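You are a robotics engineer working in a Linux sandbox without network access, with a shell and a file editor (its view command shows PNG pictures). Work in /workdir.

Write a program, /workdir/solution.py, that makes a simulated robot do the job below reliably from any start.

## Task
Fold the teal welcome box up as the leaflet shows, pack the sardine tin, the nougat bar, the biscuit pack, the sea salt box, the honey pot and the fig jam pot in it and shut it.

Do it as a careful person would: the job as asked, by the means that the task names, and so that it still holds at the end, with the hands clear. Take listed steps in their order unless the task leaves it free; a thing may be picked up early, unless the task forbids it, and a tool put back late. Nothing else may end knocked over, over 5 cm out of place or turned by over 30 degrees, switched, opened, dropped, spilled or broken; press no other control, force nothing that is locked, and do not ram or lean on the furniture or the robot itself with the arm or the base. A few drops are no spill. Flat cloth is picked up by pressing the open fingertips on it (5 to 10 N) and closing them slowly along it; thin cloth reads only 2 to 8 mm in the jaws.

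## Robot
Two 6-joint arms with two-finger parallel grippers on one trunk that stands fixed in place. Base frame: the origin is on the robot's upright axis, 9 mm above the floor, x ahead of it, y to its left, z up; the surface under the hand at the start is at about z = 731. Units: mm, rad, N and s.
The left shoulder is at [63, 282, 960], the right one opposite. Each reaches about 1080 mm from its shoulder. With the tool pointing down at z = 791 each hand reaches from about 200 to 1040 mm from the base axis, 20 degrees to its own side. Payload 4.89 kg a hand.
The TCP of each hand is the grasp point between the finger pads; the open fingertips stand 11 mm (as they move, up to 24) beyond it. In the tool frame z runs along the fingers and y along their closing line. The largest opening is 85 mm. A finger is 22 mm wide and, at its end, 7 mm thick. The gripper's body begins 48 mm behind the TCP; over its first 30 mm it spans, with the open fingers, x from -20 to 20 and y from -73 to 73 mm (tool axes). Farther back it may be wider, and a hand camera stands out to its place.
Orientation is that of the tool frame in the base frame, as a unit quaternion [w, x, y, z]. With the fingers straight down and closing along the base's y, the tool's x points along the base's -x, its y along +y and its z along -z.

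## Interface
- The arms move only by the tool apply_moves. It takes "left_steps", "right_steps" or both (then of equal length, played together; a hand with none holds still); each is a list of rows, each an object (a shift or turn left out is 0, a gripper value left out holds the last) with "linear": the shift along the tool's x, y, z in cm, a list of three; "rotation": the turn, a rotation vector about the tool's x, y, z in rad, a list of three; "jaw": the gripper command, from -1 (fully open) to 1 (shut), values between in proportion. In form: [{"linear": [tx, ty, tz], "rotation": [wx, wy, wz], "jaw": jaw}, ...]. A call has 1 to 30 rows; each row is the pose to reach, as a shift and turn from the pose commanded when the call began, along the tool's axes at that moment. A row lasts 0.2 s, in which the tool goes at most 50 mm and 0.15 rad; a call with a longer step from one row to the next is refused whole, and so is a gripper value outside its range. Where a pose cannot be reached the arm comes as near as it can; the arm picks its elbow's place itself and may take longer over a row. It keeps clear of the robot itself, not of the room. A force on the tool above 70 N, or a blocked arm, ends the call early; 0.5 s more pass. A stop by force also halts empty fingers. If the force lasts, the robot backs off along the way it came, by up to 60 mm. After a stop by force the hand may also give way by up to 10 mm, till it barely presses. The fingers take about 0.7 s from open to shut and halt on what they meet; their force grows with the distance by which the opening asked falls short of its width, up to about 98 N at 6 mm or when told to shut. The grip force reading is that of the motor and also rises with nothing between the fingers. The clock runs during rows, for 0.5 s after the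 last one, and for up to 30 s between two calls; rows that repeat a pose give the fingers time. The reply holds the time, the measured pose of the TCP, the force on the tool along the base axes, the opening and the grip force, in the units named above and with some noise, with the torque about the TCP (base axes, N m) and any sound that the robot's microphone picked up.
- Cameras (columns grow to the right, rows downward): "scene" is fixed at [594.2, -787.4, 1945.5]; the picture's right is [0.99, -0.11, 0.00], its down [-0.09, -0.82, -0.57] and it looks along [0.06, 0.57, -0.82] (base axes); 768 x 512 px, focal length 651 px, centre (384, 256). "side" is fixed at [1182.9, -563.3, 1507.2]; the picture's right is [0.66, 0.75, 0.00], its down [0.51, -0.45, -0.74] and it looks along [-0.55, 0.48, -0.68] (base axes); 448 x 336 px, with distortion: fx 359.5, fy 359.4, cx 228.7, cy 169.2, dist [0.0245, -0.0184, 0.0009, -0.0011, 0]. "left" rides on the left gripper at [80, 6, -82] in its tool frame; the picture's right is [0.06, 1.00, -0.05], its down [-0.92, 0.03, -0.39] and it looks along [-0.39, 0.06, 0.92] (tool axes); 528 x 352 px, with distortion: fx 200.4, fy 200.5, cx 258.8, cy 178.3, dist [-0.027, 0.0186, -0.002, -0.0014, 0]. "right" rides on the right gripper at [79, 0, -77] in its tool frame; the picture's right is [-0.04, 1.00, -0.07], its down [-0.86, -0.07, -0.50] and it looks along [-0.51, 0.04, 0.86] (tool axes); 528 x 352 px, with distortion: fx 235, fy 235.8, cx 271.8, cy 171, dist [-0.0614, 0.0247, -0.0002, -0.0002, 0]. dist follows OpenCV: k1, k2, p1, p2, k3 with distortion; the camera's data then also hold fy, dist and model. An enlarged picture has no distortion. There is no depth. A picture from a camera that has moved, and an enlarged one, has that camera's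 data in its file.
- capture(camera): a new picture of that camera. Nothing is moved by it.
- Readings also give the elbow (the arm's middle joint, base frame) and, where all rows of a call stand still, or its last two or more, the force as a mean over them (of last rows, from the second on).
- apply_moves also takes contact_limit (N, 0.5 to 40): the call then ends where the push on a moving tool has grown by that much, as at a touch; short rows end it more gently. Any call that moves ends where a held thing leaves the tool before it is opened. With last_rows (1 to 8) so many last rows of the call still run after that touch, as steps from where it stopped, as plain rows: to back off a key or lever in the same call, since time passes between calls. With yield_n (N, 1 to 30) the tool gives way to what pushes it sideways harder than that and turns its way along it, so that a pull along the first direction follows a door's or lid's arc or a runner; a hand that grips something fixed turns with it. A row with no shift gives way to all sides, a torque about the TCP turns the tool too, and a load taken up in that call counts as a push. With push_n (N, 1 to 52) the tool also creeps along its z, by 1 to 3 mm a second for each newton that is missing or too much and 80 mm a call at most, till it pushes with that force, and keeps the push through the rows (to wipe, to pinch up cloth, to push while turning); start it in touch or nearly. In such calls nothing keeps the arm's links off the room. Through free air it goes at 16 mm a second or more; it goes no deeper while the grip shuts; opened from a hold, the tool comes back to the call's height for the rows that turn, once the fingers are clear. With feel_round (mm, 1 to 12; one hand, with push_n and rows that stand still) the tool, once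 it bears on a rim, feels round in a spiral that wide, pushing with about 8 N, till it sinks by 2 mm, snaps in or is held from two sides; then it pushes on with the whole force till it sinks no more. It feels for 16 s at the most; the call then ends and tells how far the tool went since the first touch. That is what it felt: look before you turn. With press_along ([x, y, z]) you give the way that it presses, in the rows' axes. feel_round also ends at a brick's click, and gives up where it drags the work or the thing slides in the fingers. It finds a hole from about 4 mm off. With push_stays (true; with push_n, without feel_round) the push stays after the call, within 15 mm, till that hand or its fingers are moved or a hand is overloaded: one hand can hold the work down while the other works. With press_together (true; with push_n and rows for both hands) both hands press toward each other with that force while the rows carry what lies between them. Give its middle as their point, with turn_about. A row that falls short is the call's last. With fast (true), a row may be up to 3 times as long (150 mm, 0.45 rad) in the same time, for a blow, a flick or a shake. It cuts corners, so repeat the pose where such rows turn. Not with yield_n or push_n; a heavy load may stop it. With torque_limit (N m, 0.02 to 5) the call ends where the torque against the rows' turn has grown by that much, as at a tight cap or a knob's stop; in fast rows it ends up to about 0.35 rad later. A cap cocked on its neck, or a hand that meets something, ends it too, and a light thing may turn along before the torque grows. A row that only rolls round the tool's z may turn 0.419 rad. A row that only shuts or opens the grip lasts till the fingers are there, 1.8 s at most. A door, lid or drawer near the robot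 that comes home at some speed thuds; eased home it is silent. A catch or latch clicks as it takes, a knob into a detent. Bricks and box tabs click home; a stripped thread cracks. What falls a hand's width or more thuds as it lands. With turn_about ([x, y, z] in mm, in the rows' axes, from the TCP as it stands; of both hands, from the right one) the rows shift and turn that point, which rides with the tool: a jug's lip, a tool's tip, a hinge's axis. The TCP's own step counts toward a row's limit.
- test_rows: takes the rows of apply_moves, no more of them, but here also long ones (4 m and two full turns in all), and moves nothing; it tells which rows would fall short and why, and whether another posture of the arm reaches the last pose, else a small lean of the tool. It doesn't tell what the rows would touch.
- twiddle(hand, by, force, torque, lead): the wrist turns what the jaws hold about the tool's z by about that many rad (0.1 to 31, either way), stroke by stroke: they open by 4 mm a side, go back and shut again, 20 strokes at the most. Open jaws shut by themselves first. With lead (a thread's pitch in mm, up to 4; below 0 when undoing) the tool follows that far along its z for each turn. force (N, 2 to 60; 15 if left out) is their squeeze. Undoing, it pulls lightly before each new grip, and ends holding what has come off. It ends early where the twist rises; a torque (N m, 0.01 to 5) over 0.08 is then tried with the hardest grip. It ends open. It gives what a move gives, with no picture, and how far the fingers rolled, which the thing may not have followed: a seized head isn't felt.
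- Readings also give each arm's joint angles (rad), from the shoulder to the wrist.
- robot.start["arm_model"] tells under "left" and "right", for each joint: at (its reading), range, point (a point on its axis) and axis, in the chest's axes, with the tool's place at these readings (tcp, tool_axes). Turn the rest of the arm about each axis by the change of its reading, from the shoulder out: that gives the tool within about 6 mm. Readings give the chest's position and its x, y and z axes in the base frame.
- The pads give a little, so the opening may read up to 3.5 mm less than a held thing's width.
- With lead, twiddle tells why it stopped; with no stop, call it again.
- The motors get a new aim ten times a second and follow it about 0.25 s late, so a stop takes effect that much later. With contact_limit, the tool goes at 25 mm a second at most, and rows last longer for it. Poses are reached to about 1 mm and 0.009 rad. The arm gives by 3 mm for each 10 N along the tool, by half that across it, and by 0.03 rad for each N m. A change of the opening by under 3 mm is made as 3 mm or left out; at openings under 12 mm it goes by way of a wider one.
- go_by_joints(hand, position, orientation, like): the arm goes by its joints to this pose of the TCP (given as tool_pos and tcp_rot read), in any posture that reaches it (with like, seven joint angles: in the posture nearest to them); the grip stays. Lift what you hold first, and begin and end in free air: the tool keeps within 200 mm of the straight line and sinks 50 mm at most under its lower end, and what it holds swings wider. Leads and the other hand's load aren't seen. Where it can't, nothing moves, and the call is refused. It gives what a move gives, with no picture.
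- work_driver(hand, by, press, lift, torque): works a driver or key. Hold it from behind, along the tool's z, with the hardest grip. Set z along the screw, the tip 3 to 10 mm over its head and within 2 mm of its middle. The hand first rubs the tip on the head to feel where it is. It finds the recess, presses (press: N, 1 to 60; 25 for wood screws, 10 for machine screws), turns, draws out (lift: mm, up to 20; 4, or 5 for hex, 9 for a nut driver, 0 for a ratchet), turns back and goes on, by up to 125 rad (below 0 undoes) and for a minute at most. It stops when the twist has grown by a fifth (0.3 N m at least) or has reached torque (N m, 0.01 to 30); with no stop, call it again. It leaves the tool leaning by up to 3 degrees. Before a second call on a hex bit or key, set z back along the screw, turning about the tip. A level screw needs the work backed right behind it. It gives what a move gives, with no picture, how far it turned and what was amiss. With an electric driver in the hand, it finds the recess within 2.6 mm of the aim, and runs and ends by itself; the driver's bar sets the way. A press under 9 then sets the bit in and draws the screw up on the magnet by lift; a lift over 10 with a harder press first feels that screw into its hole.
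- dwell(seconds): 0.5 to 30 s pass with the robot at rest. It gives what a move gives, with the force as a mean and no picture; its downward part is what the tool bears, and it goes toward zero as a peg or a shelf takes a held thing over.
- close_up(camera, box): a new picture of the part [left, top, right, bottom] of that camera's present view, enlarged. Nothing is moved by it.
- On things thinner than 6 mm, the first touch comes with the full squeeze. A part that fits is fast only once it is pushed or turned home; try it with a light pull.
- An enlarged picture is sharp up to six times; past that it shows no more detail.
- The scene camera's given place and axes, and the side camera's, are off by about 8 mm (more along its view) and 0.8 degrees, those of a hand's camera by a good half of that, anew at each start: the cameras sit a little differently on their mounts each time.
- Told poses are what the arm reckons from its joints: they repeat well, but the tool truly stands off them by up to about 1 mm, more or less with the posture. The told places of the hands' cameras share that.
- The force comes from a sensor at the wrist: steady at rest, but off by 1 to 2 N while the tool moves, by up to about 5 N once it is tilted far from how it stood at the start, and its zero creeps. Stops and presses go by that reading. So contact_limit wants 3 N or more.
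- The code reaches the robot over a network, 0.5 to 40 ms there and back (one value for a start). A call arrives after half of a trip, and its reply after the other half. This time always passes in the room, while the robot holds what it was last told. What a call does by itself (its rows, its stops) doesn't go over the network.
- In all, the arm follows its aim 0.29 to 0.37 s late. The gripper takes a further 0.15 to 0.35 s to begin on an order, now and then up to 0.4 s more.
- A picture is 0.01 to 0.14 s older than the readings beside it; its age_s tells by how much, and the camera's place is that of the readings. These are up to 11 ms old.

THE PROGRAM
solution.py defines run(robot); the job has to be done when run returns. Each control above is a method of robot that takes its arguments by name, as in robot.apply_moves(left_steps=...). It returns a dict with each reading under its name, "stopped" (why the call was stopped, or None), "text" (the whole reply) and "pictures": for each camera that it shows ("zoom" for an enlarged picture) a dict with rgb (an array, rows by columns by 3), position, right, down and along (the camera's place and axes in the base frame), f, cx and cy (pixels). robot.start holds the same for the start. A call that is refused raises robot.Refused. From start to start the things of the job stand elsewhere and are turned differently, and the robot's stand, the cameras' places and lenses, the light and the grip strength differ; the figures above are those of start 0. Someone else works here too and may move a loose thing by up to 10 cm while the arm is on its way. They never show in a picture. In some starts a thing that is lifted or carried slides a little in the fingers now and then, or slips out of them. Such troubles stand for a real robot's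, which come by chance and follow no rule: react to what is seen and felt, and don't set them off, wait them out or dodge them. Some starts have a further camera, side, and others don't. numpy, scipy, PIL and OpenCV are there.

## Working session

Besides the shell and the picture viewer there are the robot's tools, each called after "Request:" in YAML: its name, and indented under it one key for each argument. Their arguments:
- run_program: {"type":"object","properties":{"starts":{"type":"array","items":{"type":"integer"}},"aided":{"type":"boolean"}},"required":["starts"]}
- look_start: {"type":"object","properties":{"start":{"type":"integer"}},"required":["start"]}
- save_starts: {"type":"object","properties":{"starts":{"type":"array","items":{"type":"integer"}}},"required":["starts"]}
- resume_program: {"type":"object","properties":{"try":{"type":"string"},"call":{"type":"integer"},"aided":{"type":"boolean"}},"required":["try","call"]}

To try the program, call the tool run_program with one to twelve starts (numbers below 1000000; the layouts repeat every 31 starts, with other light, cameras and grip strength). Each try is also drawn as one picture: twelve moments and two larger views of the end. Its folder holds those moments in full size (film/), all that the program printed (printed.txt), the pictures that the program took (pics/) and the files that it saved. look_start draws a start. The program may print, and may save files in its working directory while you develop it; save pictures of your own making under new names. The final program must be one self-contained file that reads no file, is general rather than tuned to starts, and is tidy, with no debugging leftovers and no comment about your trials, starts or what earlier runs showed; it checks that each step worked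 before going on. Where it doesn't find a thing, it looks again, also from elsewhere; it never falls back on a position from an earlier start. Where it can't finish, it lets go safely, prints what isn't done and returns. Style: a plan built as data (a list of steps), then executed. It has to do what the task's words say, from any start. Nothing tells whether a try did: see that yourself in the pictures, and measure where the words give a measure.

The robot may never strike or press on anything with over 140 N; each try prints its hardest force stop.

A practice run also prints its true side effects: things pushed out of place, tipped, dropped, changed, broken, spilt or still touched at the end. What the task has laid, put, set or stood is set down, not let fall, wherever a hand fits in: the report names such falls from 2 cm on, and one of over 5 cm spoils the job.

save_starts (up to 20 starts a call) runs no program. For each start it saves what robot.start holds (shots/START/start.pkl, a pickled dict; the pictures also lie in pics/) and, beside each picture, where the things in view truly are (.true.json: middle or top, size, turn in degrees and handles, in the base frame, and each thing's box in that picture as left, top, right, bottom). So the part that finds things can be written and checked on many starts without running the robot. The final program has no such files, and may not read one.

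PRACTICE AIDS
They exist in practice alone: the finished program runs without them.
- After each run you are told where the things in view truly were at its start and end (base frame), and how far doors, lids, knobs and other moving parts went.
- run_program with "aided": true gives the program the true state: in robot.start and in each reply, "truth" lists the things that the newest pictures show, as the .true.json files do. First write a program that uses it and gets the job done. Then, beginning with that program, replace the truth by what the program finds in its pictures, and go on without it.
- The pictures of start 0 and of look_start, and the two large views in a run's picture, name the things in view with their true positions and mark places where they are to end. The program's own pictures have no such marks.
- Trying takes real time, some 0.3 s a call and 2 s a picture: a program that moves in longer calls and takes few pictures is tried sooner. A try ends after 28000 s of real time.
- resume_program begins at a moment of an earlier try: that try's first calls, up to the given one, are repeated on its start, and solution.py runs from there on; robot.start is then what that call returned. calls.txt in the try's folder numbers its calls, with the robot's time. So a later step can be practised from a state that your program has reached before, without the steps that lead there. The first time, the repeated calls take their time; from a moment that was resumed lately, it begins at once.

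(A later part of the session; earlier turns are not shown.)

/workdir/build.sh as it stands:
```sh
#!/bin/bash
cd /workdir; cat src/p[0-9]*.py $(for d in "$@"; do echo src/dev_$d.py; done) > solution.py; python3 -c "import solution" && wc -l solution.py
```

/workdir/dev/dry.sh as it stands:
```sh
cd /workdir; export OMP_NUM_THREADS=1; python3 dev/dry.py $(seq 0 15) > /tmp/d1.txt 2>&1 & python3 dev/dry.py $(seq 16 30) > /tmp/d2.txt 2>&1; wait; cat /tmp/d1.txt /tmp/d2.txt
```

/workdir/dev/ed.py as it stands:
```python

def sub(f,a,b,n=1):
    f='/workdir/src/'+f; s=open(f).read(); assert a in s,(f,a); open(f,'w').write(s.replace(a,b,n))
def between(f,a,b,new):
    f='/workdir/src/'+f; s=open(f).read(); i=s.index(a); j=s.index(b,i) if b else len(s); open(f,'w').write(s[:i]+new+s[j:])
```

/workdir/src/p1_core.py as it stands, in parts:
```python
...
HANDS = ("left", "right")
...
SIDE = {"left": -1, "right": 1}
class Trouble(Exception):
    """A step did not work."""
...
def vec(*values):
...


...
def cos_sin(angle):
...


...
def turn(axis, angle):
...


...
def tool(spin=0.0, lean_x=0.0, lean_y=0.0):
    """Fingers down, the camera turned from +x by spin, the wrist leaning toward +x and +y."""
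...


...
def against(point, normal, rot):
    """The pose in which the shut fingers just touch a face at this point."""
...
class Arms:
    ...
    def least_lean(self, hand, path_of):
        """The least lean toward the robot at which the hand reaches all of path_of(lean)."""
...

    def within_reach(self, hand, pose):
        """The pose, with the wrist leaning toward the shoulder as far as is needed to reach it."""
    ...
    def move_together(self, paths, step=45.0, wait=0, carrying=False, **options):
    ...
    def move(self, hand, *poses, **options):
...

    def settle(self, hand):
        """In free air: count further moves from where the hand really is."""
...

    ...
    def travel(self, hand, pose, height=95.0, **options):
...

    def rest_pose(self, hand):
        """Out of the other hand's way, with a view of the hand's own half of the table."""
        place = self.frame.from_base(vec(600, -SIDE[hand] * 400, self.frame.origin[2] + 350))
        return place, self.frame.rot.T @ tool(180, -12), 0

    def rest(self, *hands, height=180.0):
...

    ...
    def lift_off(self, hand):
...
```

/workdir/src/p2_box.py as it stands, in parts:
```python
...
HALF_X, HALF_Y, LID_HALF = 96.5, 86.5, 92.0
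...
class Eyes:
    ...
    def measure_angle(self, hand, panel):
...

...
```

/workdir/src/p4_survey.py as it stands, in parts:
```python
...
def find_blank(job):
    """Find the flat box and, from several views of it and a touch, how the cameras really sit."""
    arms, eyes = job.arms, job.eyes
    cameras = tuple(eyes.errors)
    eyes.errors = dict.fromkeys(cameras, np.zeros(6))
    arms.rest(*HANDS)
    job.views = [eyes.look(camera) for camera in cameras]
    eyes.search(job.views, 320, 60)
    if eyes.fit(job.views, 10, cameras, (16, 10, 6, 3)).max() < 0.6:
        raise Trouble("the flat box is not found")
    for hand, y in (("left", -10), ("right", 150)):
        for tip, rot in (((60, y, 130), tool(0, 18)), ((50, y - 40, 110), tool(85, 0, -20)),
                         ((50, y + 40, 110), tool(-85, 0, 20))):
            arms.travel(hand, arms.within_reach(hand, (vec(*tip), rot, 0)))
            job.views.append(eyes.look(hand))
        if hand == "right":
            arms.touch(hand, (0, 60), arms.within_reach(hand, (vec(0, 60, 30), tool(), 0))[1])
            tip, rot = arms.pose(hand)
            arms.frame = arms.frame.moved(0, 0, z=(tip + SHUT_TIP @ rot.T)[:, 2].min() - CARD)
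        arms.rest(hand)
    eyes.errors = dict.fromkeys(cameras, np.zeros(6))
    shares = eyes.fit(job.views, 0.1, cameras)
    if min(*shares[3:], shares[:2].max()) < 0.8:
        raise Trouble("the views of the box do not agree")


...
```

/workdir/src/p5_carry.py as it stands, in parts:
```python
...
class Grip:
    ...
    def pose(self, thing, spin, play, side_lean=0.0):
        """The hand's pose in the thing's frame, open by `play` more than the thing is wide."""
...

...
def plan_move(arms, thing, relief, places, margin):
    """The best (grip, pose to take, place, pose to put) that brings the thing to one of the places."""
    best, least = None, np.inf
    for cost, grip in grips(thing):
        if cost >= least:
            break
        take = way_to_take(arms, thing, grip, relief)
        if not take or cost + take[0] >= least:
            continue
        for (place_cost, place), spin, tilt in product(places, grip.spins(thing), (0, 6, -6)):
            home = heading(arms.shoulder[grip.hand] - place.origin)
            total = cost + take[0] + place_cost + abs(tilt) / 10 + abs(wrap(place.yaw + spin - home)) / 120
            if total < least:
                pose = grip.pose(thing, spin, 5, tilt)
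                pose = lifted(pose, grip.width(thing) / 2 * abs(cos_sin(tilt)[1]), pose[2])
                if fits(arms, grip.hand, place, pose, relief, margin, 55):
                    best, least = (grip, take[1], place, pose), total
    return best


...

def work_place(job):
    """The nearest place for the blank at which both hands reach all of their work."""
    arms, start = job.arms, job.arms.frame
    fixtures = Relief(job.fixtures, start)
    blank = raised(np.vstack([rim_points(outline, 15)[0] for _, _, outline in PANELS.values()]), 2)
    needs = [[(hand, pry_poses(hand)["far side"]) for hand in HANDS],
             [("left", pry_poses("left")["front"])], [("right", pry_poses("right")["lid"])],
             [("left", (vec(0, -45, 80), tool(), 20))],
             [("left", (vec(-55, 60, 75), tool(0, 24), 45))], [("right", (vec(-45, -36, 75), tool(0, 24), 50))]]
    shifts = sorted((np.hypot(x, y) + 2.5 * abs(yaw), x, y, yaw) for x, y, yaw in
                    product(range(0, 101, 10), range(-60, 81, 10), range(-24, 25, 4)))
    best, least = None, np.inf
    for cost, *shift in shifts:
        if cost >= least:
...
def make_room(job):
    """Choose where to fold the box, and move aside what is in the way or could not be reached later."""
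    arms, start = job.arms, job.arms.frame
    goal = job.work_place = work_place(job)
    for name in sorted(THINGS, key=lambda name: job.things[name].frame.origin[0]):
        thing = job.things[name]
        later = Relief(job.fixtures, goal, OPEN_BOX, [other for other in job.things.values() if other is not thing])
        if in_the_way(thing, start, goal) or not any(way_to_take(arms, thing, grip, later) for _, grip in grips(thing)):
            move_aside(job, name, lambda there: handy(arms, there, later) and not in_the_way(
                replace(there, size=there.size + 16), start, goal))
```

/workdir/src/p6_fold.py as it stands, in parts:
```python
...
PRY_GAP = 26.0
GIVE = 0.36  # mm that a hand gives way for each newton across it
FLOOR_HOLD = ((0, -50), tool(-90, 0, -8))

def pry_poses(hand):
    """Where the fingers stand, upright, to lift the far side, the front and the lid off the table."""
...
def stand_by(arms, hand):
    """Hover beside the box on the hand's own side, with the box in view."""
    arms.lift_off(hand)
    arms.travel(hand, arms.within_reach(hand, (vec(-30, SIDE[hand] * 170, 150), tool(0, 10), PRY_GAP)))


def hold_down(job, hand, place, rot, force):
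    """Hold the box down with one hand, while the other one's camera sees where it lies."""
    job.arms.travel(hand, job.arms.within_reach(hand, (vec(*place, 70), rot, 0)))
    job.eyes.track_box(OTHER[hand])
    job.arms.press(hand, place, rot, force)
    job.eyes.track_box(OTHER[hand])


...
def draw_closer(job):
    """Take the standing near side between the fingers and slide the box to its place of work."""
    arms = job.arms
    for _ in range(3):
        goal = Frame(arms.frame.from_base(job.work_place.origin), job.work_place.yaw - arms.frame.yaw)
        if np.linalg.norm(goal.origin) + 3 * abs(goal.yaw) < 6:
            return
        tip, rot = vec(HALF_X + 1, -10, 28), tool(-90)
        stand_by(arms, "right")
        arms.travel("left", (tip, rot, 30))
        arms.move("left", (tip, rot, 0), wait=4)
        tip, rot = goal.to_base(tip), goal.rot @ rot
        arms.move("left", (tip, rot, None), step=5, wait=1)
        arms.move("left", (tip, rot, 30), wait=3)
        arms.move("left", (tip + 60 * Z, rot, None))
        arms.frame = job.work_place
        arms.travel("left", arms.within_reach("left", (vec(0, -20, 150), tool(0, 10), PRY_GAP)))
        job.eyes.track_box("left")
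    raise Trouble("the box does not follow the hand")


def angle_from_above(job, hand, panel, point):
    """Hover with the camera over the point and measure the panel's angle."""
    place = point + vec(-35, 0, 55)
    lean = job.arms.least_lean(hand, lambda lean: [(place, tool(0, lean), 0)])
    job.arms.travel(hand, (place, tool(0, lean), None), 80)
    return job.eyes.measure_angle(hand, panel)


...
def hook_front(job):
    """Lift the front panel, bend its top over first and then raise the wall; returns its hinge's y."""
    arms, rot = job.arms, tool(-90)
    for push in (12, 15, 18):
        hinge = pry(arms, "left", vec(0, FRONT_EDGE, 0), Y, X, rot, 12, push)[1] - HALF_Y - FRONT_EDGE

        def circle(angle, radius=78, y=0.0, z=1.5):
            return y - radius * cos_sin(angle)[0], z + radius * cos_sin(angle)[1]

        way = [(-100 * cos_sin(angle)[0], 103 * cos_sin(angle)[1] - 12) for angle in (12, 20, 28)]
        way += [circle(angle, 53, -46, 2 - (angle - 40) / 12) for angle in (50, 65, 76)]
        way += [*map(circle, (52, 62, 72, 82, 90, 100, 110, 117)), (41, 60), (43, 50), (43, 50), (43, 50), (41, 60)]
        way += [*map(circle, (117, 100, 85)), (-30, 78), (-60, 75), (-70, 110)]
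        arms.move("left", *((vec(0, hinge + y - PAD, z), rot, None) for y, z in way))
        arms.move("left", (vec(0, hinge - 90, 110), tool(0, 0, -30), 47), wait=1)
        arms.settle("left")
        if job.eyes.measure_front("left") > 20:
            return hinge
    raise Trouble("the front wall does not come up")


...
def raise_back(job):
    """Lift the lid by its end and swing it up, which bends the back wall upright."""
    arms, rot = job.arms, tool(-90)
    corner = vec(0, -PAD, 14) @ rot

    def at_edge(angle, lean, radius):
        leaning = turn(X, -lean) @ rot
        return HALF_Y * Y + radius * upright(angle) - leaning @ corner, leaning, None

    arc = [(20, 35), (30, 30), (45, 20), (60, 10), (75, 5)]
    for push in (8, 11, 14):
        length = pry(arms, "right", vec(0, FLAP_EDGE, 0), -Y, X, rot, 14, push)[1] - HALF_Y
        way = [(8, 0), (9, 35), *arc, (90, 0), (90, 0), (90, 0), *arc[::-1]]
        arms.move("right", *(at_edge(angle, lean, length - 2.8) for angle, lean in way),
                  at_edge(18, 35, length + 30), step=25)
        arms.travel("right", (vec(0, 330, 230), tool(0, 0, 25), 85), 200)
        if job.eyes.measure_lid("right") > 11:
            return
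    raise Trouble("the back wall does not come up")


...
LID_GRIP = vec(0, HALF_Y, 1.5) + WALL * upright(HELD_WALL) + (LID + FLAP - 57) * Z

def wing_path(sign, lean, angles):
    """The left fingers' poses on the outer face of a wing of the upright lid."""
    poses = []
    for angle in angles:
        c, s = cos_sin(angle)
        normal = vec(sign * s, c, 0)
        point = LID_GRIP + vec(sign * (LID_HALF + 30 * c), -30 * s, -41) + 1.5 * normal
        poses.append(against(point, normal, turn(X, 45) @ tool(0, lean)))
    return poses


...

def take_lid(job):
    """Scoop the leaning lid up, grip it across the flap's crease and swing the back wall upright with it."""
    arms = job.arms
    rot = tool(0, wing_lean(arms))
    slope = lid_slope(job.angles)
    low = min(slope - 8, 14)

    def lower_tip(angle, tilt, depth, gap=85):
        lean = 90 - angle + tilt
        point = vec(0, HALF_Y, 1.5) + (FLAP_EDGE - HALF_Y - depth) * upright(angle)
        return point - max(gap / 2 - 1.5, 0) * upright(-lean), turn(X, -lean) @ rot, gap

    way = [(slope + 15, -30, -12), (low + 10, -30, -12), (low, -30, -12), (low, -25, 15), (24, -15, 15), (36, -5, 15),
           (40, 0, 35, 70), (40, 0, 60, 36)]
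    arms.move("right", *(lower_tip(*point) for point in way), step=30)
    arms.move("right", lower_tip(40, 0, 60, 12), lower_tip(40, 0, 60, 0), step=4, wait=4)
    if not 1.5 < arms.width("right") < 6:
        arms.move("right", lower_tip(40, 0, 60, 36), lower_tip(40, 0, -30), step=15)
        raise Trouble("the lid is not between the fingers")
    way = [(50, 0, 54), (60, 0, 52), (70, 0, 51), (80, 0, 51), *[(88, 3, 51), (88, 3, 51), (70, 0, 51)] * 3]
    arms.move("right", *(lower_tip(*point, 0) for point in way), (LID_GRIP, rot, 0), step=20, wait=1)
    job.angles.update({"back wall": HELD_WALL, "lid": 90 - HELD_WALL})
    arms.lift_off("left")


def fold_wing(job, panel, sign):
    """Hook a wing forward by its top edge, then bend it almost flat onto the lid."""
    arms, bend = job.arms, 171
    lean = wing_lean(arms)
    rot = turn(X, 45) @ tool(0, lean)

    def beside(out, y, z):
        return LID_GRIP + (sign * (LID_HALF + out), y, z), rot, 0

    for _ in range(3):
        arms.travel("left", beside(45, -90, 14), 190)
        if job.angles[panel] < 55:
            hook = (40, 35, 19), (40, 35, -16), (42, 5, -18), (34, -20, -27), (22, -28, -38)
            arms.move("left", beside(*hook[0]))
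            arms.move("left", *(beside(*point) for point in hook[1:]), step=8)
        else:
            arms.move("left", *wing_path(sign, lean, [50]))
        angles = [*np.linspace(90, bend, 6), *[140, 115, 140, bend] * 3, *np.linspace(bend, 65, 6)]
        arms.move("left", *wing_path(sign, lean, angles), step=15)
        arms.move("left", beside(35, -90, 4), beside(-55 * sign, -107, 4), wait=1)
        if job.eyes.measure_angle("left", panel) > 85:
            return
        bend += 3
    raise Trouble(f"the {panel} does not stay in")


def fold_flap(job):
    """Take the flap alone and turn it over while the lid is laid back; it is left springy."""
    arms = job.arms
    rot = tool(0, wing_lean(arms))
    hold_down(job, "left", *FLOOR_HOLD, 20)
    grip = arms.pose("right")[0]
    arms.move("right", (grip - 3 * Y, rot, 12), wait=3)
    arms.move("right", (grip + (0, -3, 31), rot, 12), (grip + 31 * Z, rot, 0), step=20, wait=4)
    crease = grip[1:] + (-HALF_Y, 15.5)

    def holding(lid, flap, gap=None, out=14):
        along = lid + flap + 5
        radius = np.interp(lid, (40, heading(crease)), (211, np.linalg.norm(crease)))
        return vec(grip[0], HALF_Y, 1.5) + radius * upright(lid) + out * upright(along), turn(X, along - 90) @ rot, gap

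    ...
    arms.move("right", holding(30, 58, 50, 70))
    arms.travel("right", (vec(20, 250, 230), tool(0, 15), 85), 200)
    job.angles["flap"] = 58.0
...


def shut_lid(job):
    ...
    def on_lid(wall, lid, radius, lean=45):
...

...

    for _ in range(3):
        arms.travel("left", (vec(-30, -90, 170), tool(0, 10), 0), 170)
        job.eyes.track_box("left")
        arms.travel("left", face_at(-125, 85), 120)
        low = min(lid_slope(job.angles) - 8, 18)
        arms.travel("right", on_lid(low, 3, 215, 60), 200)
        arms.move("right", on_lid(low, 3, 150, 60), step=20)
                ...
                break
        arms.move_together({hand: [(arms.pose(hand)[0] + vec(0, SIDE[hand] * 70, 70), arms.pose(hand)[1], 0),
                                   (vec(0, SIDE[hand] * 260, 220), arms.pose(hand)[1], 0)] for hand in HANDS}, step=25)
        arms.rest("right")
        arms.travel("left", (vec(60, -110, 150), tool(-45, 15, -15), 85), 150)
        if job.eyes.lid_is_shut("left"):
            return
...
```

```bash
cd /workdir && python3 - <<'E'
exec(open('/workdir/dev/ed.py').read())
sub('p1_core.py','''    def rest_pose(self''','''    def hover(self, hand, tip, rot, gap=None, height=95.0):
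        """Travel to a place where the hand's lean does not matter."""
        self.travel(hand, self.within_reach(hand, (vec(*tip), rot, gap)), height)

    def rest_pose(self''')
sub('p4_survey.py','arms.travel(hand, arms.within_reach(hand, (vec(*tip), rot, 0)))','arms.hover(hand, tip, rot, 0)')
sub('p6_fold.py','arms.travel(hand, arms.within_reach(hand, (vec(-30, SIDE[hand] * 170, 150), tool(0, 10), PRY_GAP)))','arms.hover(hand, (-30, SIDE[hand] * 170, 150), tool(0, 10), PRY_GAP)')
sub('p6_fold.py','job.arms.travel(hand, job.arms.within_reach(hand, (vec(*place, 70), rot, 0)))','job.arms.hover(hand, (*place, 70), rot, 0)')
sub('p6_fold.py','arms.travel("left", arms.within_reach("left", (vec(0, -20, 150), tool(0, 10), PRY_GAP)))','arms.hover("left", (-20, -80, 150), tool(0, 10), PRY_GAP)')
sub('p6_fold.py','''    place = point + vec(-35, 0, 55)
    lean = job.arms.least_lean(hand, lambda lean: [(place, tool(0, lean), 0)])
    job.arms.travel(hand, (place, tool(0, lean), None), 80)
''','''    job.arms.hover(hand, point + (-35, 0, 55), tool(), height=80)
''')
sub('p6_fold.py','''        arms.move("left", (vec(0, hinge - 90, 110), tool(0, 0, -30), 47), wait=1)
        arms.settle("left")
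''','''        arms.hover("left", (0, hinge - 90, 110), tool(0, 0, -30), 47)
''')
sub('p6_fold.py','arms.travel("right", (vec(0, 330, 230), tool(0, 0, 25), 85), 200)','arms.hover("right", (0, 330, 230), tool(0, 0, 25), 85, 200)')
sub('p6_fold.py','arms.travel("right", (vec(20, 250, 230), tool(0, 15), 85), 200)','arms.hover("right", (20, 250, 230), tool(0, 15), 85, 200)')
sub('p6_fold.py','FLOOR_HOLD = ((0, -50), tool(-90, 0, -8))','FLOOR_HOLD = ((0, -50), tool(-90, 0, -14))')
between('p6_fold.py','def wing_path','def take_lid','''def wing_tool(sign, lean):
    """The left hand reaches over the lid's top, turned so that the hands' cameras keep apart."""
    return turn(X, 45) @ tool(15 * sign, lean)


def wing_lean(arms):
    return arms.least_lean("left", lambda lean: [(LID_GRIP + (-135, 38, 20), wing_tool(-1, lean), 0),
                                                 (LID_GRIP + (-137, -70, 14), wing_tool(-1, lean), 0)])


''')
between('p6_fold.py','''    lean = wing_lean(arms)
    rot = turn(X, 45)''','def fold_flap','''    rot = wing_tool(sign, wing_lean(arms))

    def beside(out, y, z):
        return LID_GRIP + (sign * (LID_HALF + out), y, z), rot, 0

    def on_face(angle):
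        c, s = cos_sin(angle)
        normal = vec(sign * s, c, 0)
        return against(beside(30 * c, -30 * s, -41)[0] + 1.5 * normal, normal, rot)

    for _ in range(3):
        arms.travel("left", beside(45, -70, 14), 190)
        if job.angles[panel] < 55:
            arms.move("left", beside(40, 35, 19))
            arms.move("left", beside(40, 35, -16), beside(42, 5, -18), beside(34, -20, -27), beside(22, -28, -38), step=8)
        else:
            arms.move("left", on_face(50))
        angles = [*np.linspace(90, bend, 6), *[140, 115, 140, bend] * 3, *np.linspace(bend, 65, 6)]
        arms.move("left", *map(on_face, angles), beside(35, -70, 4), step=15)
        arms.hover("left", *beside(-55 * sign, -107, 4))
        if job.eyes.measure_angle("left", panel) > 85:
            return
        bend += 3
    raise Trouble(f"the {panel} does not stay in")


''')
sub('p6_fold.py','''        arms.travel("left", (vec(-30, -90, 170), tool(0, 10), 0), 170)
''','''        arms.rest("right")
        arms.hover("left", (-30, -90, 170), tool(0, 10), 0, 170)
''')
sub('p6_fold.py','on_lid(low, 3, 215, 60), 200)','on_lid(low, 3, 215, 40), 200)')
between('p6_fold.py','''        arms.move_together({hand: [(arms.pose(hand)[0] + vec(0, SIDE''','        if job.eyes.lid_is_shut','''        arms.rest("right")
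        arms.hover("left", (60, -110, 150), tool(-45, 15, -15), 85, 150)
''')
between('p5_carry.py','''    needs = [[(hand''','''    best, least = None, np.inf
    for cost, *shift''','''    needs = farthest_poses()
    shifts = sorted((np.hypot(x, y) + 2.5 * abs(yaw), x, y, yaw) for x, y, yaw in
                    product(range(0, 121, 10), range(-100, 101, 10), range(-28, 29, 4)))
''')
sub('p5_carry.py','''def work_place(job):''','''def farthest_poses():
    """The poses that stretch the arms most; of each list of (hand, pose), one has to be reached."""
    poses = {"left": [pry_poses("left")["front"], (vec(0, -45, 80), tool(), 20), (vec(0, -167, 65), tool(0, 0, -30), 47),
                      (vec(-140, -115, 85), tool(0, 21), 0), (vec(-55, 60, 75), tool(0, 24), 45),
                      (vec(-137, 40, 205), wing_tool(-1, 21), 0), (vec(-135, 150, 210), wing_tool(-1, 21), 0),
                      (vec(0, -167, 110), tool(-90), 26), (vec(0, -55, 105), tool(-90), 0)],
             "right": [pry_poses("right")["lid"], (vec(0, 360, 70), turn(X, -35) @ tool(-90), 26),
                       (vec(-140, 115, 85), tool(0, 21), 0), (vec(-45, -36, 75), tool(0, 24), 50),
                       (vec(0, 320, 25), tool(0, 0, 52), 0), (vec(0, 290, 130), tool(0, 0, 51), 85)]}
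    return [[(hand, pry_poses(hand)["far side"]) for hand in HANDS],
            *([(hand, pose)] for hand in HANDS for pose in poses[hand])]


def work_place(job):''')
sub('p5_carry.py','''                replace(there, size=there.size + 16), start, goal))
''','''                replace(there, size=there.size + 16), start, goal))
            arms.rest(*HANDS)
''')
E
export OMP_NUM_THREADS=1; python3 dev/wp.py $(seq 0 15) > /tmp/w1 & python3 dev/wp.py $(seq 16 30) > /tmp/w2; wait; cat /tmp/w1 /tmp/w2; bash dev/dry.sh
```

```text
0 [733. 119.] 213 -> [ 0. 10.] -12 = [738. 110.] 201 moves 0 0s
1 [831. -93.] 147 -> [70. 10.] 16 = [766. -63.] 163 moves 1 3s
2 [ 808. -144.] 156 -> [ 80. -20.] 0 = [743. -93.] 156 moves 0 0s
3 [776.  19.] 175 -> [ 50. -10.] 0 = [727.  33.] 175 moves 0 0s
4 [763.  85.] 171 -> [20. -0.] 0 = [743.  88.] 171 moves 0 0s
5 [798.  40.] 168 -> [20. 10.] -16 = [776.  34.] 152 moves 0 0s
6 [721. 179.] 194 -> [0. 0.] 0 = [721. 179.] 194 moves 1 0s
7 [766. 132.] 192 -> [  0. -10.] 0 = [764. 142.] 192 moves 1 1s
8 [767.  95.] 166 -> [10. -0.] 12 = [758.  97.] 178 moves 0 0s
9 [775.  14.] 174 -> [30. 30.] 0 = [742. -13.] 174 moves 0 0s
10 [759.  12.] 180 -> [ 10. -50.] 0 = [749.  62.] 180 moves 1 3s
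11 [722.  47.] 161 -> [0. 0.] 0 = [722.  47.] 161 moves 0 0s
12 [790.  26.] 163 -> [10. 20.] -16 = [774.  10.] 147 moves 0 0s
13 [711.  33.] 183 -> [-0. 10.] 8 = [712.  23.] 191 moves 0 0s
14 [747. 108.] 184 -> [  0. -10.] 0 = [747. 118.] 184 moves 0 0s
15 [798.  73.] 186 -> [ 30. -20.] 0 = [766.  90.] 186 moves 1 1s
16 [ 735. -134.] 176 -> [20. -0.] 4 = [ 715. -132.] 180 moves 1 1s
17 [780. 129.] 184 -> [  0. -10.] 0 = [779. 139.] 184 moves 0 0s
18 [777. 163.] 161 -> [20. 20.] 0 = [752. 151.] 161 moves 0 0s
19 [816. -26.] 178 -> [30.  0.] -20 = [786. -24.] 158 moves 0 9s
20 [783. 138.] 194 -> [30. -0.] 4 = [754. 130.] 198 moves 0 0s
21 [787.  37.] 150 -> [ 0. 10.] 0 = [782.  28.] 150 moves 0 0s
22 [822. -70.] 154 -> [60. 10.] 8 = [764. -53.] 162 moves 0 0s
23 [791.  17.] 191 -> [20. -0.] 8 = [771.  13.] 199 moves 1 1s
24 [814. 168.] 176 -> [50. 20.] -4 = [762. 151.] 172 moves 1 3s
25 [708.  35.] 185 -> [0. 0.] 0 = [708.  35.] 185 moves 1 0s
26 [773. 157.] 194 -> [ 30. -50.] -4 = [731. 198.] 190 moves 0 1s
27 [ 730. -184.] 159 -> [ 40. -30.] 0 = [ 704. -141.] 159 moves 1 1s
28 [760. 238.] 172 -> [30. 70.] 4 = [721. 173.] 176 moves 0 1s
29 [831. -80.] 136 -> [60. 40.] 24 = [760. -67.] 160 moves 0 1s
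30 [779. -50.] 175 -> [20. 20.] 0 = [758. -68.] 175 moves 0 0s
0 t458 fold_wing far wing:hands-3[-132,146,210][0,113,191]; fold_wing near wing:hands-2[132,146,196][0,113,191]; shut_lid:hands-4[0,-55,55][0,2,143]
1 t487 fold_wing far wing:hands-1[-132,139,174][1,113,191]; fold_wing near wing:hands-1[133,146,175][1,113,191]; shut_lid:hands-4[0,-55,55][0,2,143]
2 t475 fold_wing far wing:hands-1[-132,139,174][1,113,191]; fold_wing near wing:hands-1[133,146,175][1,113,191]; shut_lid:hands-4[0,-55,55][0,2,143]
3 t456 fold_wing far wing:hands-3[-132,146,210][0,113,191]; fold_wing near wing:hands-2[132,146,196][0,113,191]; shut_lid:hands-4[0,-55,55][0,2,143]
4 t453 fold_wing far wing:hands-3[-132,146,210][0,113,191]; fold_wing near wing:hands-2[132,146,196][0,113,191]; shut_lid:hands-4[0,-55,55][0,2,143]
5 t460 fold_wing far wing:hands-2[-131,146,189][1,113,191]; fold_wing near wing:hands-1[133,146,189][1,113,191]; shut_lid:hands-4[0,-55,55][0,2,143]
6 t449 fold_wing far wing:hands-3[-132,146,210][0,113,191]; fold_wing near wing:hands-2[132,146,196][0,113,191]; shut_lid:hands-4[0,-55,55][0,2,143]
7 t472 fold_wing far wing:hands-3[-132,146,210][0,113,191]; fold_wing near wing:hands-2[132,146,196][0,113,191]; shut_lid:hands-4[0,-55,55][0,2,143]
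8 t452 fold_wing far wing:hands-3[-132,146,210][0,113,191]; fold_wing near wing:hands-2[132,146,196][0,113,191]; shut_lid:hands-4[0,-55,55][0,2,143]
9 t464 fold_wing far wing:hands-3[-132,146,210][0,113,191]; fold_wing near wing:hands-1[132,146,182][0,113,191]; shut_lid:hands-4[0,-55,55][0,2,143]
10 t473 fold_wing far wing:hands-3[-132,146,210][0,113,191]; fold_wing near wing:hands-2[132,146,196][0,113,191]; shut_lid:hands-4[0,-55,55][0,2,143]
11 t445 fold_wing far wing:hands-3[-132,146,210][0,113,191]; fold_wing near wing:hands-2[132,146,196][0,113,191]; shut_lid:hands-4[0,-55,55][0,2,143]
12 t457 fold_wing far wing:hands-1[-131,146,175][1,113,191]; fold_wing near wing:hands-1[133,146,182][1,113,191]; shut_lid:hands-4[0,-55,55][0,2,143]
13 t471 fold_wing far wing:hands-3[-132,146,210][0,113,191]; fold_wing near wing:hands-2[132,146,196][0,113,191]; shut_lid:hands-4[0,-55,55][0,2,143]
14 t452 fold_wing far wing:hands-3[-132,146,210][0,113,191]; fold_wing near wing:hands-2[132,146,196][0,113,191]; shut_lid:hands-4[0,-55,55][0,2,143]
15 t473 fold_wing far wing:hands-3[-132,146,210][0,113,191]; fold_wing near wing:hands-2[132,146,196][0,113,191]; shut_lid:hands-4[0,-55,55][0,2,143]
16 t493 fold_wing far wing:hands-1[-131,146,175][1,113,191]; fold_wing near wing:hands-1[133,146,182][1,113,191]; shut_lid:hands-4[0,-55,55][0,2,143]
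17 t453 fold_wing far wing:hands-3[-132,146,210][0,113,191]; fold_wing near wing:hands-2[132,146,196][0,113,191]; shut_lid:hands-4[0,-55,55][0,2,143]
18 t452 fold_wing far wing:hands-3[-132,146,210][0,113,191]; fold_wing near wing:hands-2[132,146,196][0,113,191]; shut_lid:hands-4[0,-55,55][0,2,143]
19 t473 fold_wing far wing:hands-1[-132,139,174][1,113,191]; fold_wing near wing:hands-1[133,146,175][1,113,191]; shut_lid:hands-4[0,-55,55][0,2,143]
20 t473 fold_wing far wing:hands-3[-132,146,210][0,113,191]; fold_wing near wing:hands-2[132,146,196][0,113,191]; shut_lid:hands-4[0,-55,55][0,2,143]
21 t463 fold_wing far wing:hands-1[-131,146,175][1,113,191]; fold_wing near wing:hands-1[133,146,182][1,113,191]; shut_lid:hands-4[0,-55,55][0,2,143]
22 t475 fold_wing far wing:hands-1[-131,146,175][1,113,191]; fold_wing near wing:hands-1[133,146,182][1,113,191]; shut_lid:hands-4[0,-55,55][0,2,143]
23 t486 fold_wing far wing:hands-3[-132,146,210][0,113,191]; fold_wing near wing:hands-2[132,146,196][0,113,191]; shut_lid:hands-4[0,-55,55][0,2,143]
24 t485 fold_wing far wing:hands-3[-132,146,210][0,113,191]; fold_wing near wing:hands-2[132,146,196][0,113,191]; shut_lid:hands-4[0,-55,55][0,2,143]
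25 t454 fold_wing far wing:hands-3[-132,146,210][0,113,191]; fold_wing near wing:hands-2[132,146,196][0,113,191]; shut_lid:hands-4[0,-55,55][0,2,143]
26 t455 fold_wing far wing:hands-3[-132,146,210][0,113,191]; fold_wing near wing:hands-2[132,146,196][0,113,191]; shut_lid:hands-4[0,-55,55][0,2,143]
27 t486 fold_wing far wing:hands-1[-132,139,174][1,113,191]; fold_wing near wing:hands-1[133,146,175][1,113,191]; shut_lid:hands-4[0,-55,55][0,2,143]
28 t452 draw_closer:hands-5[128,67,89][-30,170,152]; fold_wing far wing:hands-3[-132,146,210][0,113,191]; fold_wing near wing:hands-2[132,146,196][0,113,191]; shut_lid:hands-4[0,-55,55][0,2,143]
29 t473 fold_wing far wing:hands-1[-132,139,174][1,113,191]; fold_wing near wing:hands-1[133,146,175][1,113,191]; shut_lid:hands-4[0,-55,55][0,2,143]
30 t460 fold_wing far wing:hands-1[-131,146,175][1,113,191]; fold_wing near wing:hands-1[133,146,182][1,113,191]; shut_lid:hands-4[0,-55,55][0,2,143]
```

```bash
cd /workdir && python3 - <<'E'
exec(open('/workdir/dev/ed.py').read())
sub('p6_fold.py','''        arms.rest("right")
        arms.hover("left", (60, -110, 150)''','''        arms.move("right", (arms.pose("right")[0] + (0, 90, 70), tool(0, 0, 30), 0), step=25)
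        arms.rest("right")
        arms.hover("left", (60, -110, 150)''')
sub('p6_fold.py','''        stand_by(arms, "right")
        arms.travel("left", (tip, rot, 30))''','''        arms.lift_off("right")
        arms.rest("right")
        arms.travel("left", (tip, rot, 30))''')
E
python3 dev/dry.py 28; ./build.sh log b
```

```text
28 t458 fold_wing far wing:hands-3[-132,146,210][0,113,191]; fold_wing near wing:hands-2[132,146,196][0,113,191]
1830 solution.py
```

Request:
run_program:
  starts: [13,19,29,0]
  aided: true

```text
start 13: the program ran to its end; ended at 782 s after 412 calls; force stops 0; side effects: none; picture: runs/045_start13/film.png
truly, at the start (base frame, mm): teal welcome box middle [711.0, 33.0, 740.0], turned -177.0 degrees; sardine tin middle [1054.0, -274.0, 750.0], turned 179.0 degrees; teal welcome box inside top [712.0, 31.0, 741.0], turned -177.0 degrees; nougat bar middle [750.0, 278.0, 749.0], turned 88.0 degrees; biscuit pack middle [780.0, -466.0, 753.0], turned 120.0 degrees; sea salt box middle [948.0, -241.0, 756.0], turned -77.0 degrees; honey pot middle [706.0, 401.0, 758.0], turned 107.0 degrees; fig jam pot middle [630.0, 349.0, 758.0], turned -138.0 degrees; teal welcome box inner wall middle [702.0, 199.0, 740.0], turned to -0.0 degrees (shut 90.0, open 0.0); teal welcome box wall top middle [704.0, 172.0, 740.0], turned to -0.0 degrees (shut 90.0, open 0.0); teal welcome box front wall middle [705.0, 144.0, 740.0], turned to -0.0 degrees (shut 90.0, open 0.0); teal welcome box right front ear middle [584.0, 139.0, 740.0], turned to -0.0 degrees (shut 90.0, open 0.0); teal welcome box left front ear middle [826.0, 152.0, 740.0], turned to -0.0 degrees (shut 90.0, open 0.0); teal welcome box right side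 middle [590.0, 26.0, 740.0], turned to -0.0 degrees (shut 90.0, open 0.0); tennis ball middle [895.0, 422.0, 775.0], turned -29.0 degrees; teal welcome box left side middle [832.0, 40.0, 740.0], turned to 0.0 degrees (shut 90.0, open 0.0)
truly, at the end (base frame, mm): teal welcome box middle [708.0, 28.0, 740.0], turned -169.0 degrees; sardine tin middle [742.0, 74.0, 753.0], turned -170.0 degrees; teal welcome box inside top [708.0, 27.0, 741.0], turned -169.0 degrees; nougat bar middle [746.0, -25.0, 752.0], turned -169.0 degrees; biscuit pack middle [654.0, 50.0, 756.0], turned -169.0 degrees; sea salt box middle [662.0, -19.0, 759.0], turned 12.0 degrees; honey pot middle [766.0, 24.0, 761.0], turned 29.0 degrees; fig jam pot middle [708.0, 12.0, 761.0], turned -142.0 degrees; teal welcome box lid flap middle [760.0, -233.0, 864.0], turned to 59.2 degrees (shut 90.0, open 0.0); teal welcome box right lid wing middle [655.0, -179.0, 815.0], turned to 90.1 degrees (shut 90.0, open 0.0); teal welcome box lid middle [747.0, -169.0, 798.0], turned to 21.6 degrees (shut 90.0, open 0.0); teal welcome box wall top middle [692.0, 110.0, 789.0], turned to 84.6 degrees (shut 90.0, open 0.0)
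truly, parts that move: teal welcome box inner wall turns from 90 (shut) to 0 (open) degrees: -0 at the start, -0 to 107.3 on the way, 94.5 at the end; teal welcome box wall top turns from 90 (shut) to 0 (open) degrees: -0 at the start, -0 to 98.6 on the way, 84.6 at the end; teal welcome box front wall turns from 90 (shut) to 0 (open) degrees: -0 at the start, -0 to 90.8 on the way, 89.4 at the end; teal welcome box right front ear turns from 90 (shut) to 0 (open) degrees: -0 at the start, -70.1 to 97.9 on the way, 89.6 at the end; teal welcome box left front ear turns from 90 (shut) to 0 (open) degrees: -0 at the start, -58.1 to 99.9 on the way, 89.6 at the end; teal welcome box right side turns from 90 (shut) to 0 (open) degrees: -0 at the start, -0 to 158.7 on the way, 88.9 at the end; teal welcome box left side turns from 90 (shut) to 0 (open) degrees: 0 at the start, 0 to 155.4 on the way, 88.9 at the end; teal welcome box lid flap turns from 90 (shut) to 0 (open) degrees: 0 at the start, -7.5 to 118.4 on the way, 59.2 at the end
c0 t45 find_blank   |  e-1,-0,0
c21 t45 make_room   |  e-1,-0,0
c22 t94 near side NS=89/87 | NS87 NFE-34 NBE-34 e1,-1,0
c47 t115 draw_closer   | NS87 NFE-34 e-0,-1,-0
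c57 t157 far side FS=89/88 | FS88 FFE-32 FBE-32 NS87 NBE-34 e-1,-1,0
c82 t169 far front ear FFE=77/77 | FS81 FFE77 FBE-32 NS87 NBE-34 e-1,-1,0
c88 t192 near front ear NFE=74/75 NFE=77/78 | FS81 FBE-32 NS79 NFE78 NBE-34 e-0,-1,0
c98 t241 roll_front  FW=43/41 WT=91/38 | FW89 WT94 IW85 FS90 FFE90 NS90 NFE90 e-0,-1,0
c122 t269 far back ear FBE=83/81 | FW89 WT94 IW85 FS90 FFE90 FBE81 NS90 NFE90 e-1,1,-1
c137 t282 near back ear NBE=82/80 | FW89 WT94 IW85 FS90 FFE90 NS90 NFE90 NBE80 e-1,1,-1
c143 t305 raise_back  BW=1/? lid=13/? | FW89 WT94 IW85 FS90 FFE90 FBE81 NS90 NFE90 e-1,1,-1
c151 t324 take_lid   | FW89 WT85 IW94 lid45 FFE90 NS89 NFE90 e0,5,0
c157 t344 far wing farW=86/85 | BW46 lid44 FS89 FBE86 farW85 NBE86 e1,7,0
c165 t378 near wing nearW=83/85 nearW=92/90 | WT85 IW94 BW46 lid44 farW85 NS89 nearW90 e-0,8,0
c179 t410 fold_flap  BW=22/? lid=13/? flap=58/59 | FW89 WT85 IW94 flap59 FS89 FFE90 NS89 NFE90 e-1,-0,-0
c197 t480 pack sardine tin  | [-40 -37   3] y0 t0 e-2,-1,0
c238 t526 pack nougat bar  | [-25  61   3] y0 t0 e-2,-1,0
c267 t569 pack biscuit pack  | [ 49 -31   3] y0 t0 e-0,-1,0
c288 t611 pack sea salt box  | [54 38  3] y1 t0 e-0,-1,0
c309 t641 pack honey pot  | [-56  17   3] y18 t0 e-0,-2,0
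Trying again: it slipped out of the fingers.
Trying again: the fig jam pot is not seen in its place in the box.
Trying again: the fig jam pot is not found.
c328 t779 pack fig jam pot  | [ 3 17  3] y27 t0 e0,-1,0
Stopped: the fig jam pot is not found. Not done: pack the fig jam pot; shut the lid.

start 19: the program ran to its end; ended at 283 s after 138 calls; force stops 1, the hardest at 73 N; side effects: welcome box hangs over the edge; picture: runs/045_start19/film.png
truly, at the start (base frame, mm): teal welcome box middle [816.0, -23.0, 741.0], turned 178.0 degrees; sardine tin middle [754.0, -429.0, 750.0], turned 56.0 degrees; teal welcome box inside top [816.0, -25.0, 743.0], turned 178.0 degrees; nougat bar middle [852.0, 351.0, 751.0], turned -97.0 degrees; biscuit pack middle [971.0, -387.0, 754.0], turned -66.0 degrees; sea salt box middle [784.0, 457.0, 758.0], turned -87.0 degrees; honey pot middle [1078.0, -278.0, 758.0], turned 135.0 degrees; fig jam pot middle [912.0, 477.0, 758.0], turned -153.0 degrees; teal welcome box right lid wing middle [697.0, -240.0, 741.0], turned to 0.0 degrees (shut 90.0, open 0.0); teal welcome box right back ear middle [691.0, -130.0, 741.0], turned to 0.0 degrees (shut 90.0, open 0.0); teal welcome box lid flap middle [804.0, -342.0, 741.0], turned to 0.0 degrees (shut 90.0, open 0.0); teal welcome box lid middle [808.0, -241.0, 741.0], turned to 0.0 degrees (shut 90.0, open 0.0); teal welcome box back wall middle [812.0, -135.0, 741.0], turned to -0.0 degrees (shut 90.0, open 0.0); teal welcome box right side middle [695.0, -19.0, 741.0], turned to 0.0 degrees (shut 90.0, open 0.0); teal welcome box right front ear middle [699.0, 93.0, 741.0], turned to -0.0 degrees (shut 90.0, open 0.0); teal welcome box left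 lid wing middle [919.0, -248.0, 741.0], turned to 0.0 degrees (shut 90.0, open 0.0)
truly, at the end (base frame, mm): teal welcome box middle [745.0, -74.0, 742.0], turned 157.0 degrees; sardine tin middle [754.0, -429.0, 750.0], turned 56.0 degrees; teal welcome box inside top [745.0, -75.0, 743.0], turned 157.0 degrees; nougat bar middle [852.0, 351.0, 751.0], turned -97.0 degrees; biscuit pack middle [971.0, -387.0, 754.0], turned -66.0 degrees; sea salt box middle [784.0, 457.0, 758.0], turned -87.0 degrees; honey pot middle [1078.0, -278.0, 758.0], turned 135.0 degrees; fig jam pot middle [912.0, 477.0, 758.0], turned -153.0 degrees; teal welcome box lid flap middle [623.0, -368.0, 741.0], turned to 0.0 degrees (shut 90.0, open 0.0); teal welcome box lid middle [662.0, -274.0, 741.0], turned to 0.1 degrees (shut 90.0, open 0.0); teal welcome box right lid wing middle [558.0, -235.0, 741.0], turned to 0.0 degrees (shut 90.0, open 0.0); teal welcome box left lid wing middle [763.0, -320.0, 741.0], turned to 0.0 degrees (shut 90.0, open 0.0); teal welcome box right back ear middle [600.0, -129.0, 765.0], turned to -33.1 degrees (shut 90.0, open 0.0); teal welcome box back wall middle [702.0, -176.0, 741.0], turned to 0.4 degrees (shut 90.0, open 0.0); teal welcome box left back ear middle [807.0, -215.0, 765.0], turned to -31.8 degrees (shut 90.0, open 0.0)
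truly, parts that move: teal welcome box right lid wing turns from 90 (shut) to 0 (open) degrees: 0 at the start, 0 to 0 on the way, 0 at the end; teal welcome box right back ear turns from 90 (shut) to 0 (open) degrees: 0 at the start, -65.2 to 0 on the way, -33.1 at the end; teal welcome box lid flap turns from 90 (shut) to 0 (open) degrees: 0 at the start, 0 to 0 on the way, 0 at the end; teal welcome box lid turns from 90 (shut) to 0 (open) degrees: 0 at the start, 0 to 0.1 on the way, 0.1 at the end; teal welcome box back wall turns from 90 (shut) to 0 (open) degrees: -0 at the start, -0 to 0.5 on the way, 0.4 at the end; teal welcome box right side turns from 90 (shut) to 0 (open) degrees: 0 at the start, 0 to 157.9 on the way, 87.2 at the end; teal welcome box right front ear turns from 90 (shut) to 0 (open) degrees: -0 at the start, -65.2 to -0 on the way, -33.1 at the end; teal welcome box left lid wing turns from 90 (shut) to 0 (open) degrees: 0 at the start, 0 to 0 on the way, 0 at the end
c0 t44 find_blank   |  e-0,1,-0
c21 t44 make_room   |  e-0,1,-0
c22 t107 near side NS=89/88 | NS88 NFE-33 NBE-33 e1,-1,-0
c51 t129 draw_closer   | NS88 NFE-33 e-0,-1,-0
c61 t171 far side FS=89/88 | FS88 FFE-32 FBE-32 NS88 NFE-33 e-1,1,-0
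Trying again: stopped in row 14 (left hand): the force on the tool passed its limit at 73 N (the readings are from after the stop); the commanded pose is now the measured one.
c87 t206 far front ear FFE=92/24 | FW-1 WT1 FS88 FFE24 FBE-32 NS87 NFE-33 e-16,-64,-3
Trying again: the near front ear does not stay in.
c105 t278 near front ear NFE=5/? NFE=5/? NFE=5/? NFE=5/? NFE=5/? NFE=5/? | FW-2 IW1 FS88 FFE24 FBE-32 NS87 e-16,-64,-3
Stopped: the near front ear does not stay in. Not done: turn the near front ear in; raise the front wall and roll it over the ears; turn the far back ear in; turn the near back ear in; raise the back wall; take the lid up; fold the far wing in; fold the near wing in; fold the flap; pack the sardine tin; pack the nougat bar; pack the biscuit pack; pack the sea salt box; pack the honey pot; pack the fig jam pot; shut the lid.

start 29: the program ran to its end; ended at 192 s after 105 calls; force stops 1, the hardest at 74 N; side effects: none; picture: runs/045_start29/film.png
truly, at the start (base frame, mm): teal welcome box middle [826.0, -82.0, 741.0], turned 136.0 degrees; sardine tin middle [749.0, -461.0, 750.0], turned 32.0 degrees; teal welcome box inside top [824.0, -83.0, 742.0], turned 136.0 degrees; nougat bar middle [659.0, -557.0, 751.0], turned 23.0 degrees; biscuit pack middle [801.0, 197.0, 755.0], turned 145.0 degrees; sea salt box middle [861.0, 263.0, 755.0], turned -89.0 degrees; honey pot middle [1051.0, 257.0, 758.0], turned 176.0 degrees; fig jam pot middle [750.0, -650.0, 758.0], turned 122.0 degrees; teal welcome box lid flap middle [604.0, -311.0, 741.0], turned to 0.0 degrees (shut 90.0, open 0.0); teal welcome box right lid wing middle [592.0, -163.0, 741.0], turned to 0.0 degrees (shut 90.0, open 0.0); teal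 welcome box lid middle [674.0, -238.0, 741.0], turned to 0.0 degrees (shut 90.0, open 0.0); teal welcome box left lid wing middle [752.0, -317.0, 741.0], turned to 0.0 degrees (shut 90.0, open 0.0); teal welcome box right back ear middle [662.0, -77.0, 741.0], turned to 0.0 degrees (shut 90.0, open 0.0); teal welcome box right side middle [739.0, 2.0, 741.0], turned to 0.0 degrees (shut 90.0, open 0.0); teal welcome box back wall middle [748.0, -162.0, 741.0], turned to -0.0 degrees (shut 90.0, open 0.0); teal welcome box right front ear middle [817.0, 83.0, 741.0], turned to -0.0 degrees (shut 90.0, open 0.0)
truly, at the end (base frame, mm): teal welcome box middle [762.0, -55.0, 742.0], turned 153.0 degrees; sardine tin middle [749.0, -461.0, 750.0], turned 32.0 degrees; teal welcome box inside top [762.0, -57.0, 743.0], turned 153.0 degrees; nougat bar middle [659.0, -557.0, 751.0], turned 23.0 degrees; biscuit pack middle [801.0, 197.0, 755.0], turned 145.0 degrees; sea salt box middle [861.0, 263.0, 755.0], turned -89.0 degrees; honey pot middle [1051.0, 257.0, 758.0], turned 176.0 degrees; fig jam pot middle [750.0, -650.0, 758.0], turned 122.0 degrees; teal welcome box lid flap middle [620.0, -341.0, 741.0], turned to 0.0 degrees (shut 90.0, open 0.0); teal welcome box lid middle [665.0, -250.0, 741.0], turned to 0.1 degrees (shut 90.0, open 0.0); teal welcome box left lid wing middle [763.0, -302.0, 741.0], turned to 0.0 degrees (shut 90.0, open 0.0); teal welcome box right lid wing middle [565.0, -203.0, 741.0], turned to 0.0 degrees (shut 90.0, open 0.0)
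truly, parts that move: teal welcome box lid flap turns from 90 (shut) to 0 (open) degrees: 0 at the start, 0 to 0 on the way, 0 at the end; teal welcome box right lid wing turns from 90 (shut) to 0 (open) degrees: 0 at the start, 0 to 0 on the way, 0 at the end; teal welcome box lid turns from 90 (shut) to 0 (open) degrees: 0 at the start, 0 to 0.1 on the way, 0.1 at the end; teal welcome box left lid wing turns from 90 (shut) to 0 (open) degrees: 0 at the start, 0 to 0 on the way, 0 at the end; teal welcome box right back ear turns from 90 (shut) to 0 (open) degrees: 0 at the start, -49.9 to 0 on the way, -27.8 at the end; teal welcome box right side turns from 90 (shut) to 0 (open) degrees: 0 at the start, 0 to 153.3 on the way, 86.2 at the end; teal welcome box back wall turns from 90 (shut) to 0 (open) degrees: -0 at the start, -0 to 0.5 on the way, 0.5 at the end; teal welcome box right front ear turns from 90 (shut) to 0 (open) degrees: -0 at the start, -49.9 to -0 on the way, -27.8 at the end
c0 t46 find_blank   |  e1,1,0
c22 t46 make_room   |  e1,1,0
c23 t97 near side NS=89/86 | NS86 NFE-28 NBE-28 e1,0,-0
c49 t119 draw_closer   | NS87 NFE-28 e0,-0,0
c59 t160 far side FS=89/88 | FS88 FFE-32 FBE-32 NS86 NFE-28 e0,0,0
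Trying again: the box is not seen clearly.
c84 t185 far front ear  | FS89 FFE68 FBE-32 NS86 e-4,-10,-1
Stopped: stopped in row 14 (left hand): the force on the tool passed its limit at 74 N (the readings are from after the stop); the commanded pose is now the measured one. Not done: turn the far front ear in; turn the near front ear in; raise the front wall and roll it over the ears; turn the far back ear in; turn the near back ear in; raise the back wall; take the lid up; fold the far wing in; fold the near wing in; fold the flap; pack the sardine tin; pack the nougat bar; pack the biscuit pack; pack the sea salt box; pack the honey pot; pack the fig jam pot; shut the lid.

start 0: the program ran to its end; ended at 320 s after 168 calls; force stops 1, the hardest at 88 N; side effects: none; picture: runs/045_start0/film.png
truly, at the start (base frame, mm): teal welcome box middle [733.0, 115.0, 733.0], turned -147.0 degrees; sardine tin middle [670.0, 377.0, 743.0], turned -80.0 degrees; teal welcome box inside top [734.0, 113.0, 734.0], turned -147.0 degrees; nougat bar middle [782.0, -407.0, 742.0], turned 5.0 degrees; biscuit pack middle [744.0, -329.0, 745.0], turned 122.0 degrees; sea salt box middle [598.0, 366.0, 748.0], turned -25.0 degrees; honey pot middle [649.0, 533.0, 749.0], turned 168.0 degrees; fig jam pot middle [857.0, -305.0, 749.0], turned -38.0 degrees; teal welcome box inner wall middle [642.0, 254.0, 733.0], turned to -0.0 degrees (shut 90.0, open 0.0); teal welcome box wall top middle [657.0, 231.0, 733.0], turned to -0.0 degrees (shut 90.0, open 0.0); teal welcome box front wall middle [672.0, 208.0, 733.0], turned to -0.0 degrees (shut 90.0, open 0.0); teal welcome box left front ear middle [773.0, 275.0, 733.0], turned to -0.0 degrees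 (shut 90.0, open 0.0); teal welcome box right front ear middle [570.0, 142.0, 733.0], turned to -0.0 degrees (shut 90.0, open 0.0); teal welcome box right lid wing middle [762.0, -130.0, 733.0], turned to 0.0 degrees (shut 90.0, open 0.0); teal welcome box left side middle [835.0, 181.0, 733.0], turned to 0.0 degrees (shut 90.0, open 0.0); teal welcome box right back ear middle [693.0, -44.0, 733.0], turned to 0.0 degrees (shut 90.0, open 0.0)
truly, at the end (base frame, mm): teal welcome box middle [735.0, 105.0, 733.0], turned -157.0 degrees; sardine tin middle [670.0, 377.0, 743.0], turned -80.0 degrees; teal welcome box inside top [736.0, 103.0, 734.0], turned -157.0 degrees; nougat bar middle [782.0, -407.0, 742.0], turned 5.0 degrees; biscuit pack middle [744.0, -329.0, 745.0], turned 122.0 degrees; sea salt box middle [598.0, 366.0, 748.0], turned -25.0 degrees; honey pot middle [649.0, 533.0, 749.0], turned 168.0 degrees; fig jam pot middle [857.0, -305.0, 749.0], turned -38.0 degrees; teal welcome box inner wall middle [696.0, 195.0, 788.0], turned to 71.6 degrees (shut 90.0, open 0.0); teal welcome box wall top middle [688.0, 214.0, 773.0], turned to 31.8 degrees (shut 90.0, open 0.0); teal welcome box front wall middle [694.0, 199.0, 751.0], turned to 49.3 degrees (shut 90.0, open 0.0); teal welcome box right front ear middle [638.0, 156.0, 759.0], turned to 84.7 degrees (shut 90.0, open 0.0); teal welcome box left front ear middle [764.0, 210.0, 758.0], turned to 85.2 degrees (shut 90.0, open 0.0); tennis ball middle [872.0, 479.0, 768.0], turned -95.0 degrees
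truly, parts that move: teal welcome box inner wall turns from 90 (shut) to 0 (open) degrees: -0 at the start, -0 to 121.3 on the way, 71.6 at the end; teal welcome box wall top turns from 90 (shut) to 0 (open) degrees: -0 at the start, -0 to 60.3 on the way, 31.8 at the end; teal welcome box front wall turns from 90 (shut) to 0 (open) degrees: -0 at the start, -0 to 91.2 on the way, 49.3 at the end; teal welcome box left front ear turns from 90 (shut) to 0 (open) degrees: -0 at the start, -59.3 to 98.7 on the way, 85.2 at the end; teal welcome box right front ear turns from 90 (shut) to 0 (open) degrees: -0 at the start, -57.4 to 98.7 on the way, 84.7 at the end; teal welcome box right lid wing turns from 90 (shut) to 0 (open) degrees: 0 at the start, 0 to 0 on the way, 0 at the end; teal welcome box left side turns from 90 (shut) to 0 (open) degrees: 0 at the start, 0 to 156.1 on the way, 87.7 at the end; teal welcome box right back ear turns from 90 (shut) to 0 (open) degrees: 0 at the start, -57.3 to 0 on the way, -31.5 at the end
c0 t44 find_blank   |  e-0,-1,0
c21 t44 make_room   |  e-0,-1,0
c22 t93 near side NS=89/87 | NS87 NFE-31 NBE-31 e1,-2,0
c48 t114 draw_closer   | NS87 NFE-31 e0,-2,0
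c58 t154 far side FS=89/88 | FS88 FFE-32 FBE-32 NS87 NBE-31 e0,-2,0
c84 t165 far front ear FFE=76/77 | FS81 FFE77 FBE-32 NS87 NBE-31 e0,-2,0
c90 t178 near front ear NFE=77/77 | FS81 FBE-32 NS81 NFE77 NBE-31 e0,-2,0
Trying again: the inner wall's tabs did not click home.
c96 t311 roll_front  FW=43/42 WT=46/31 FW=50/50 WT=106/32 | FW52 WT31 IW72 FS88 FFE86 NS87 NFE85 e-3,-1,-2
Stopped: stopped in row 5 (right hand): the force on the tool passed its limit at 88 N (the readings are from after the stop); the commanded pose is now the measured one. Not done: raise the front wall and roll it over the ears; turn the far back ear in; turn the near back ear in; raise the back wall; take the lid up; fold the far wing in; fold the near wing in; fold the flap; pack the sardine tin; pack the nougat bar; pack the biscuit pack; pack the sea salt box; pack the honey pot; pack the fig jam pot; shut the lid.
```

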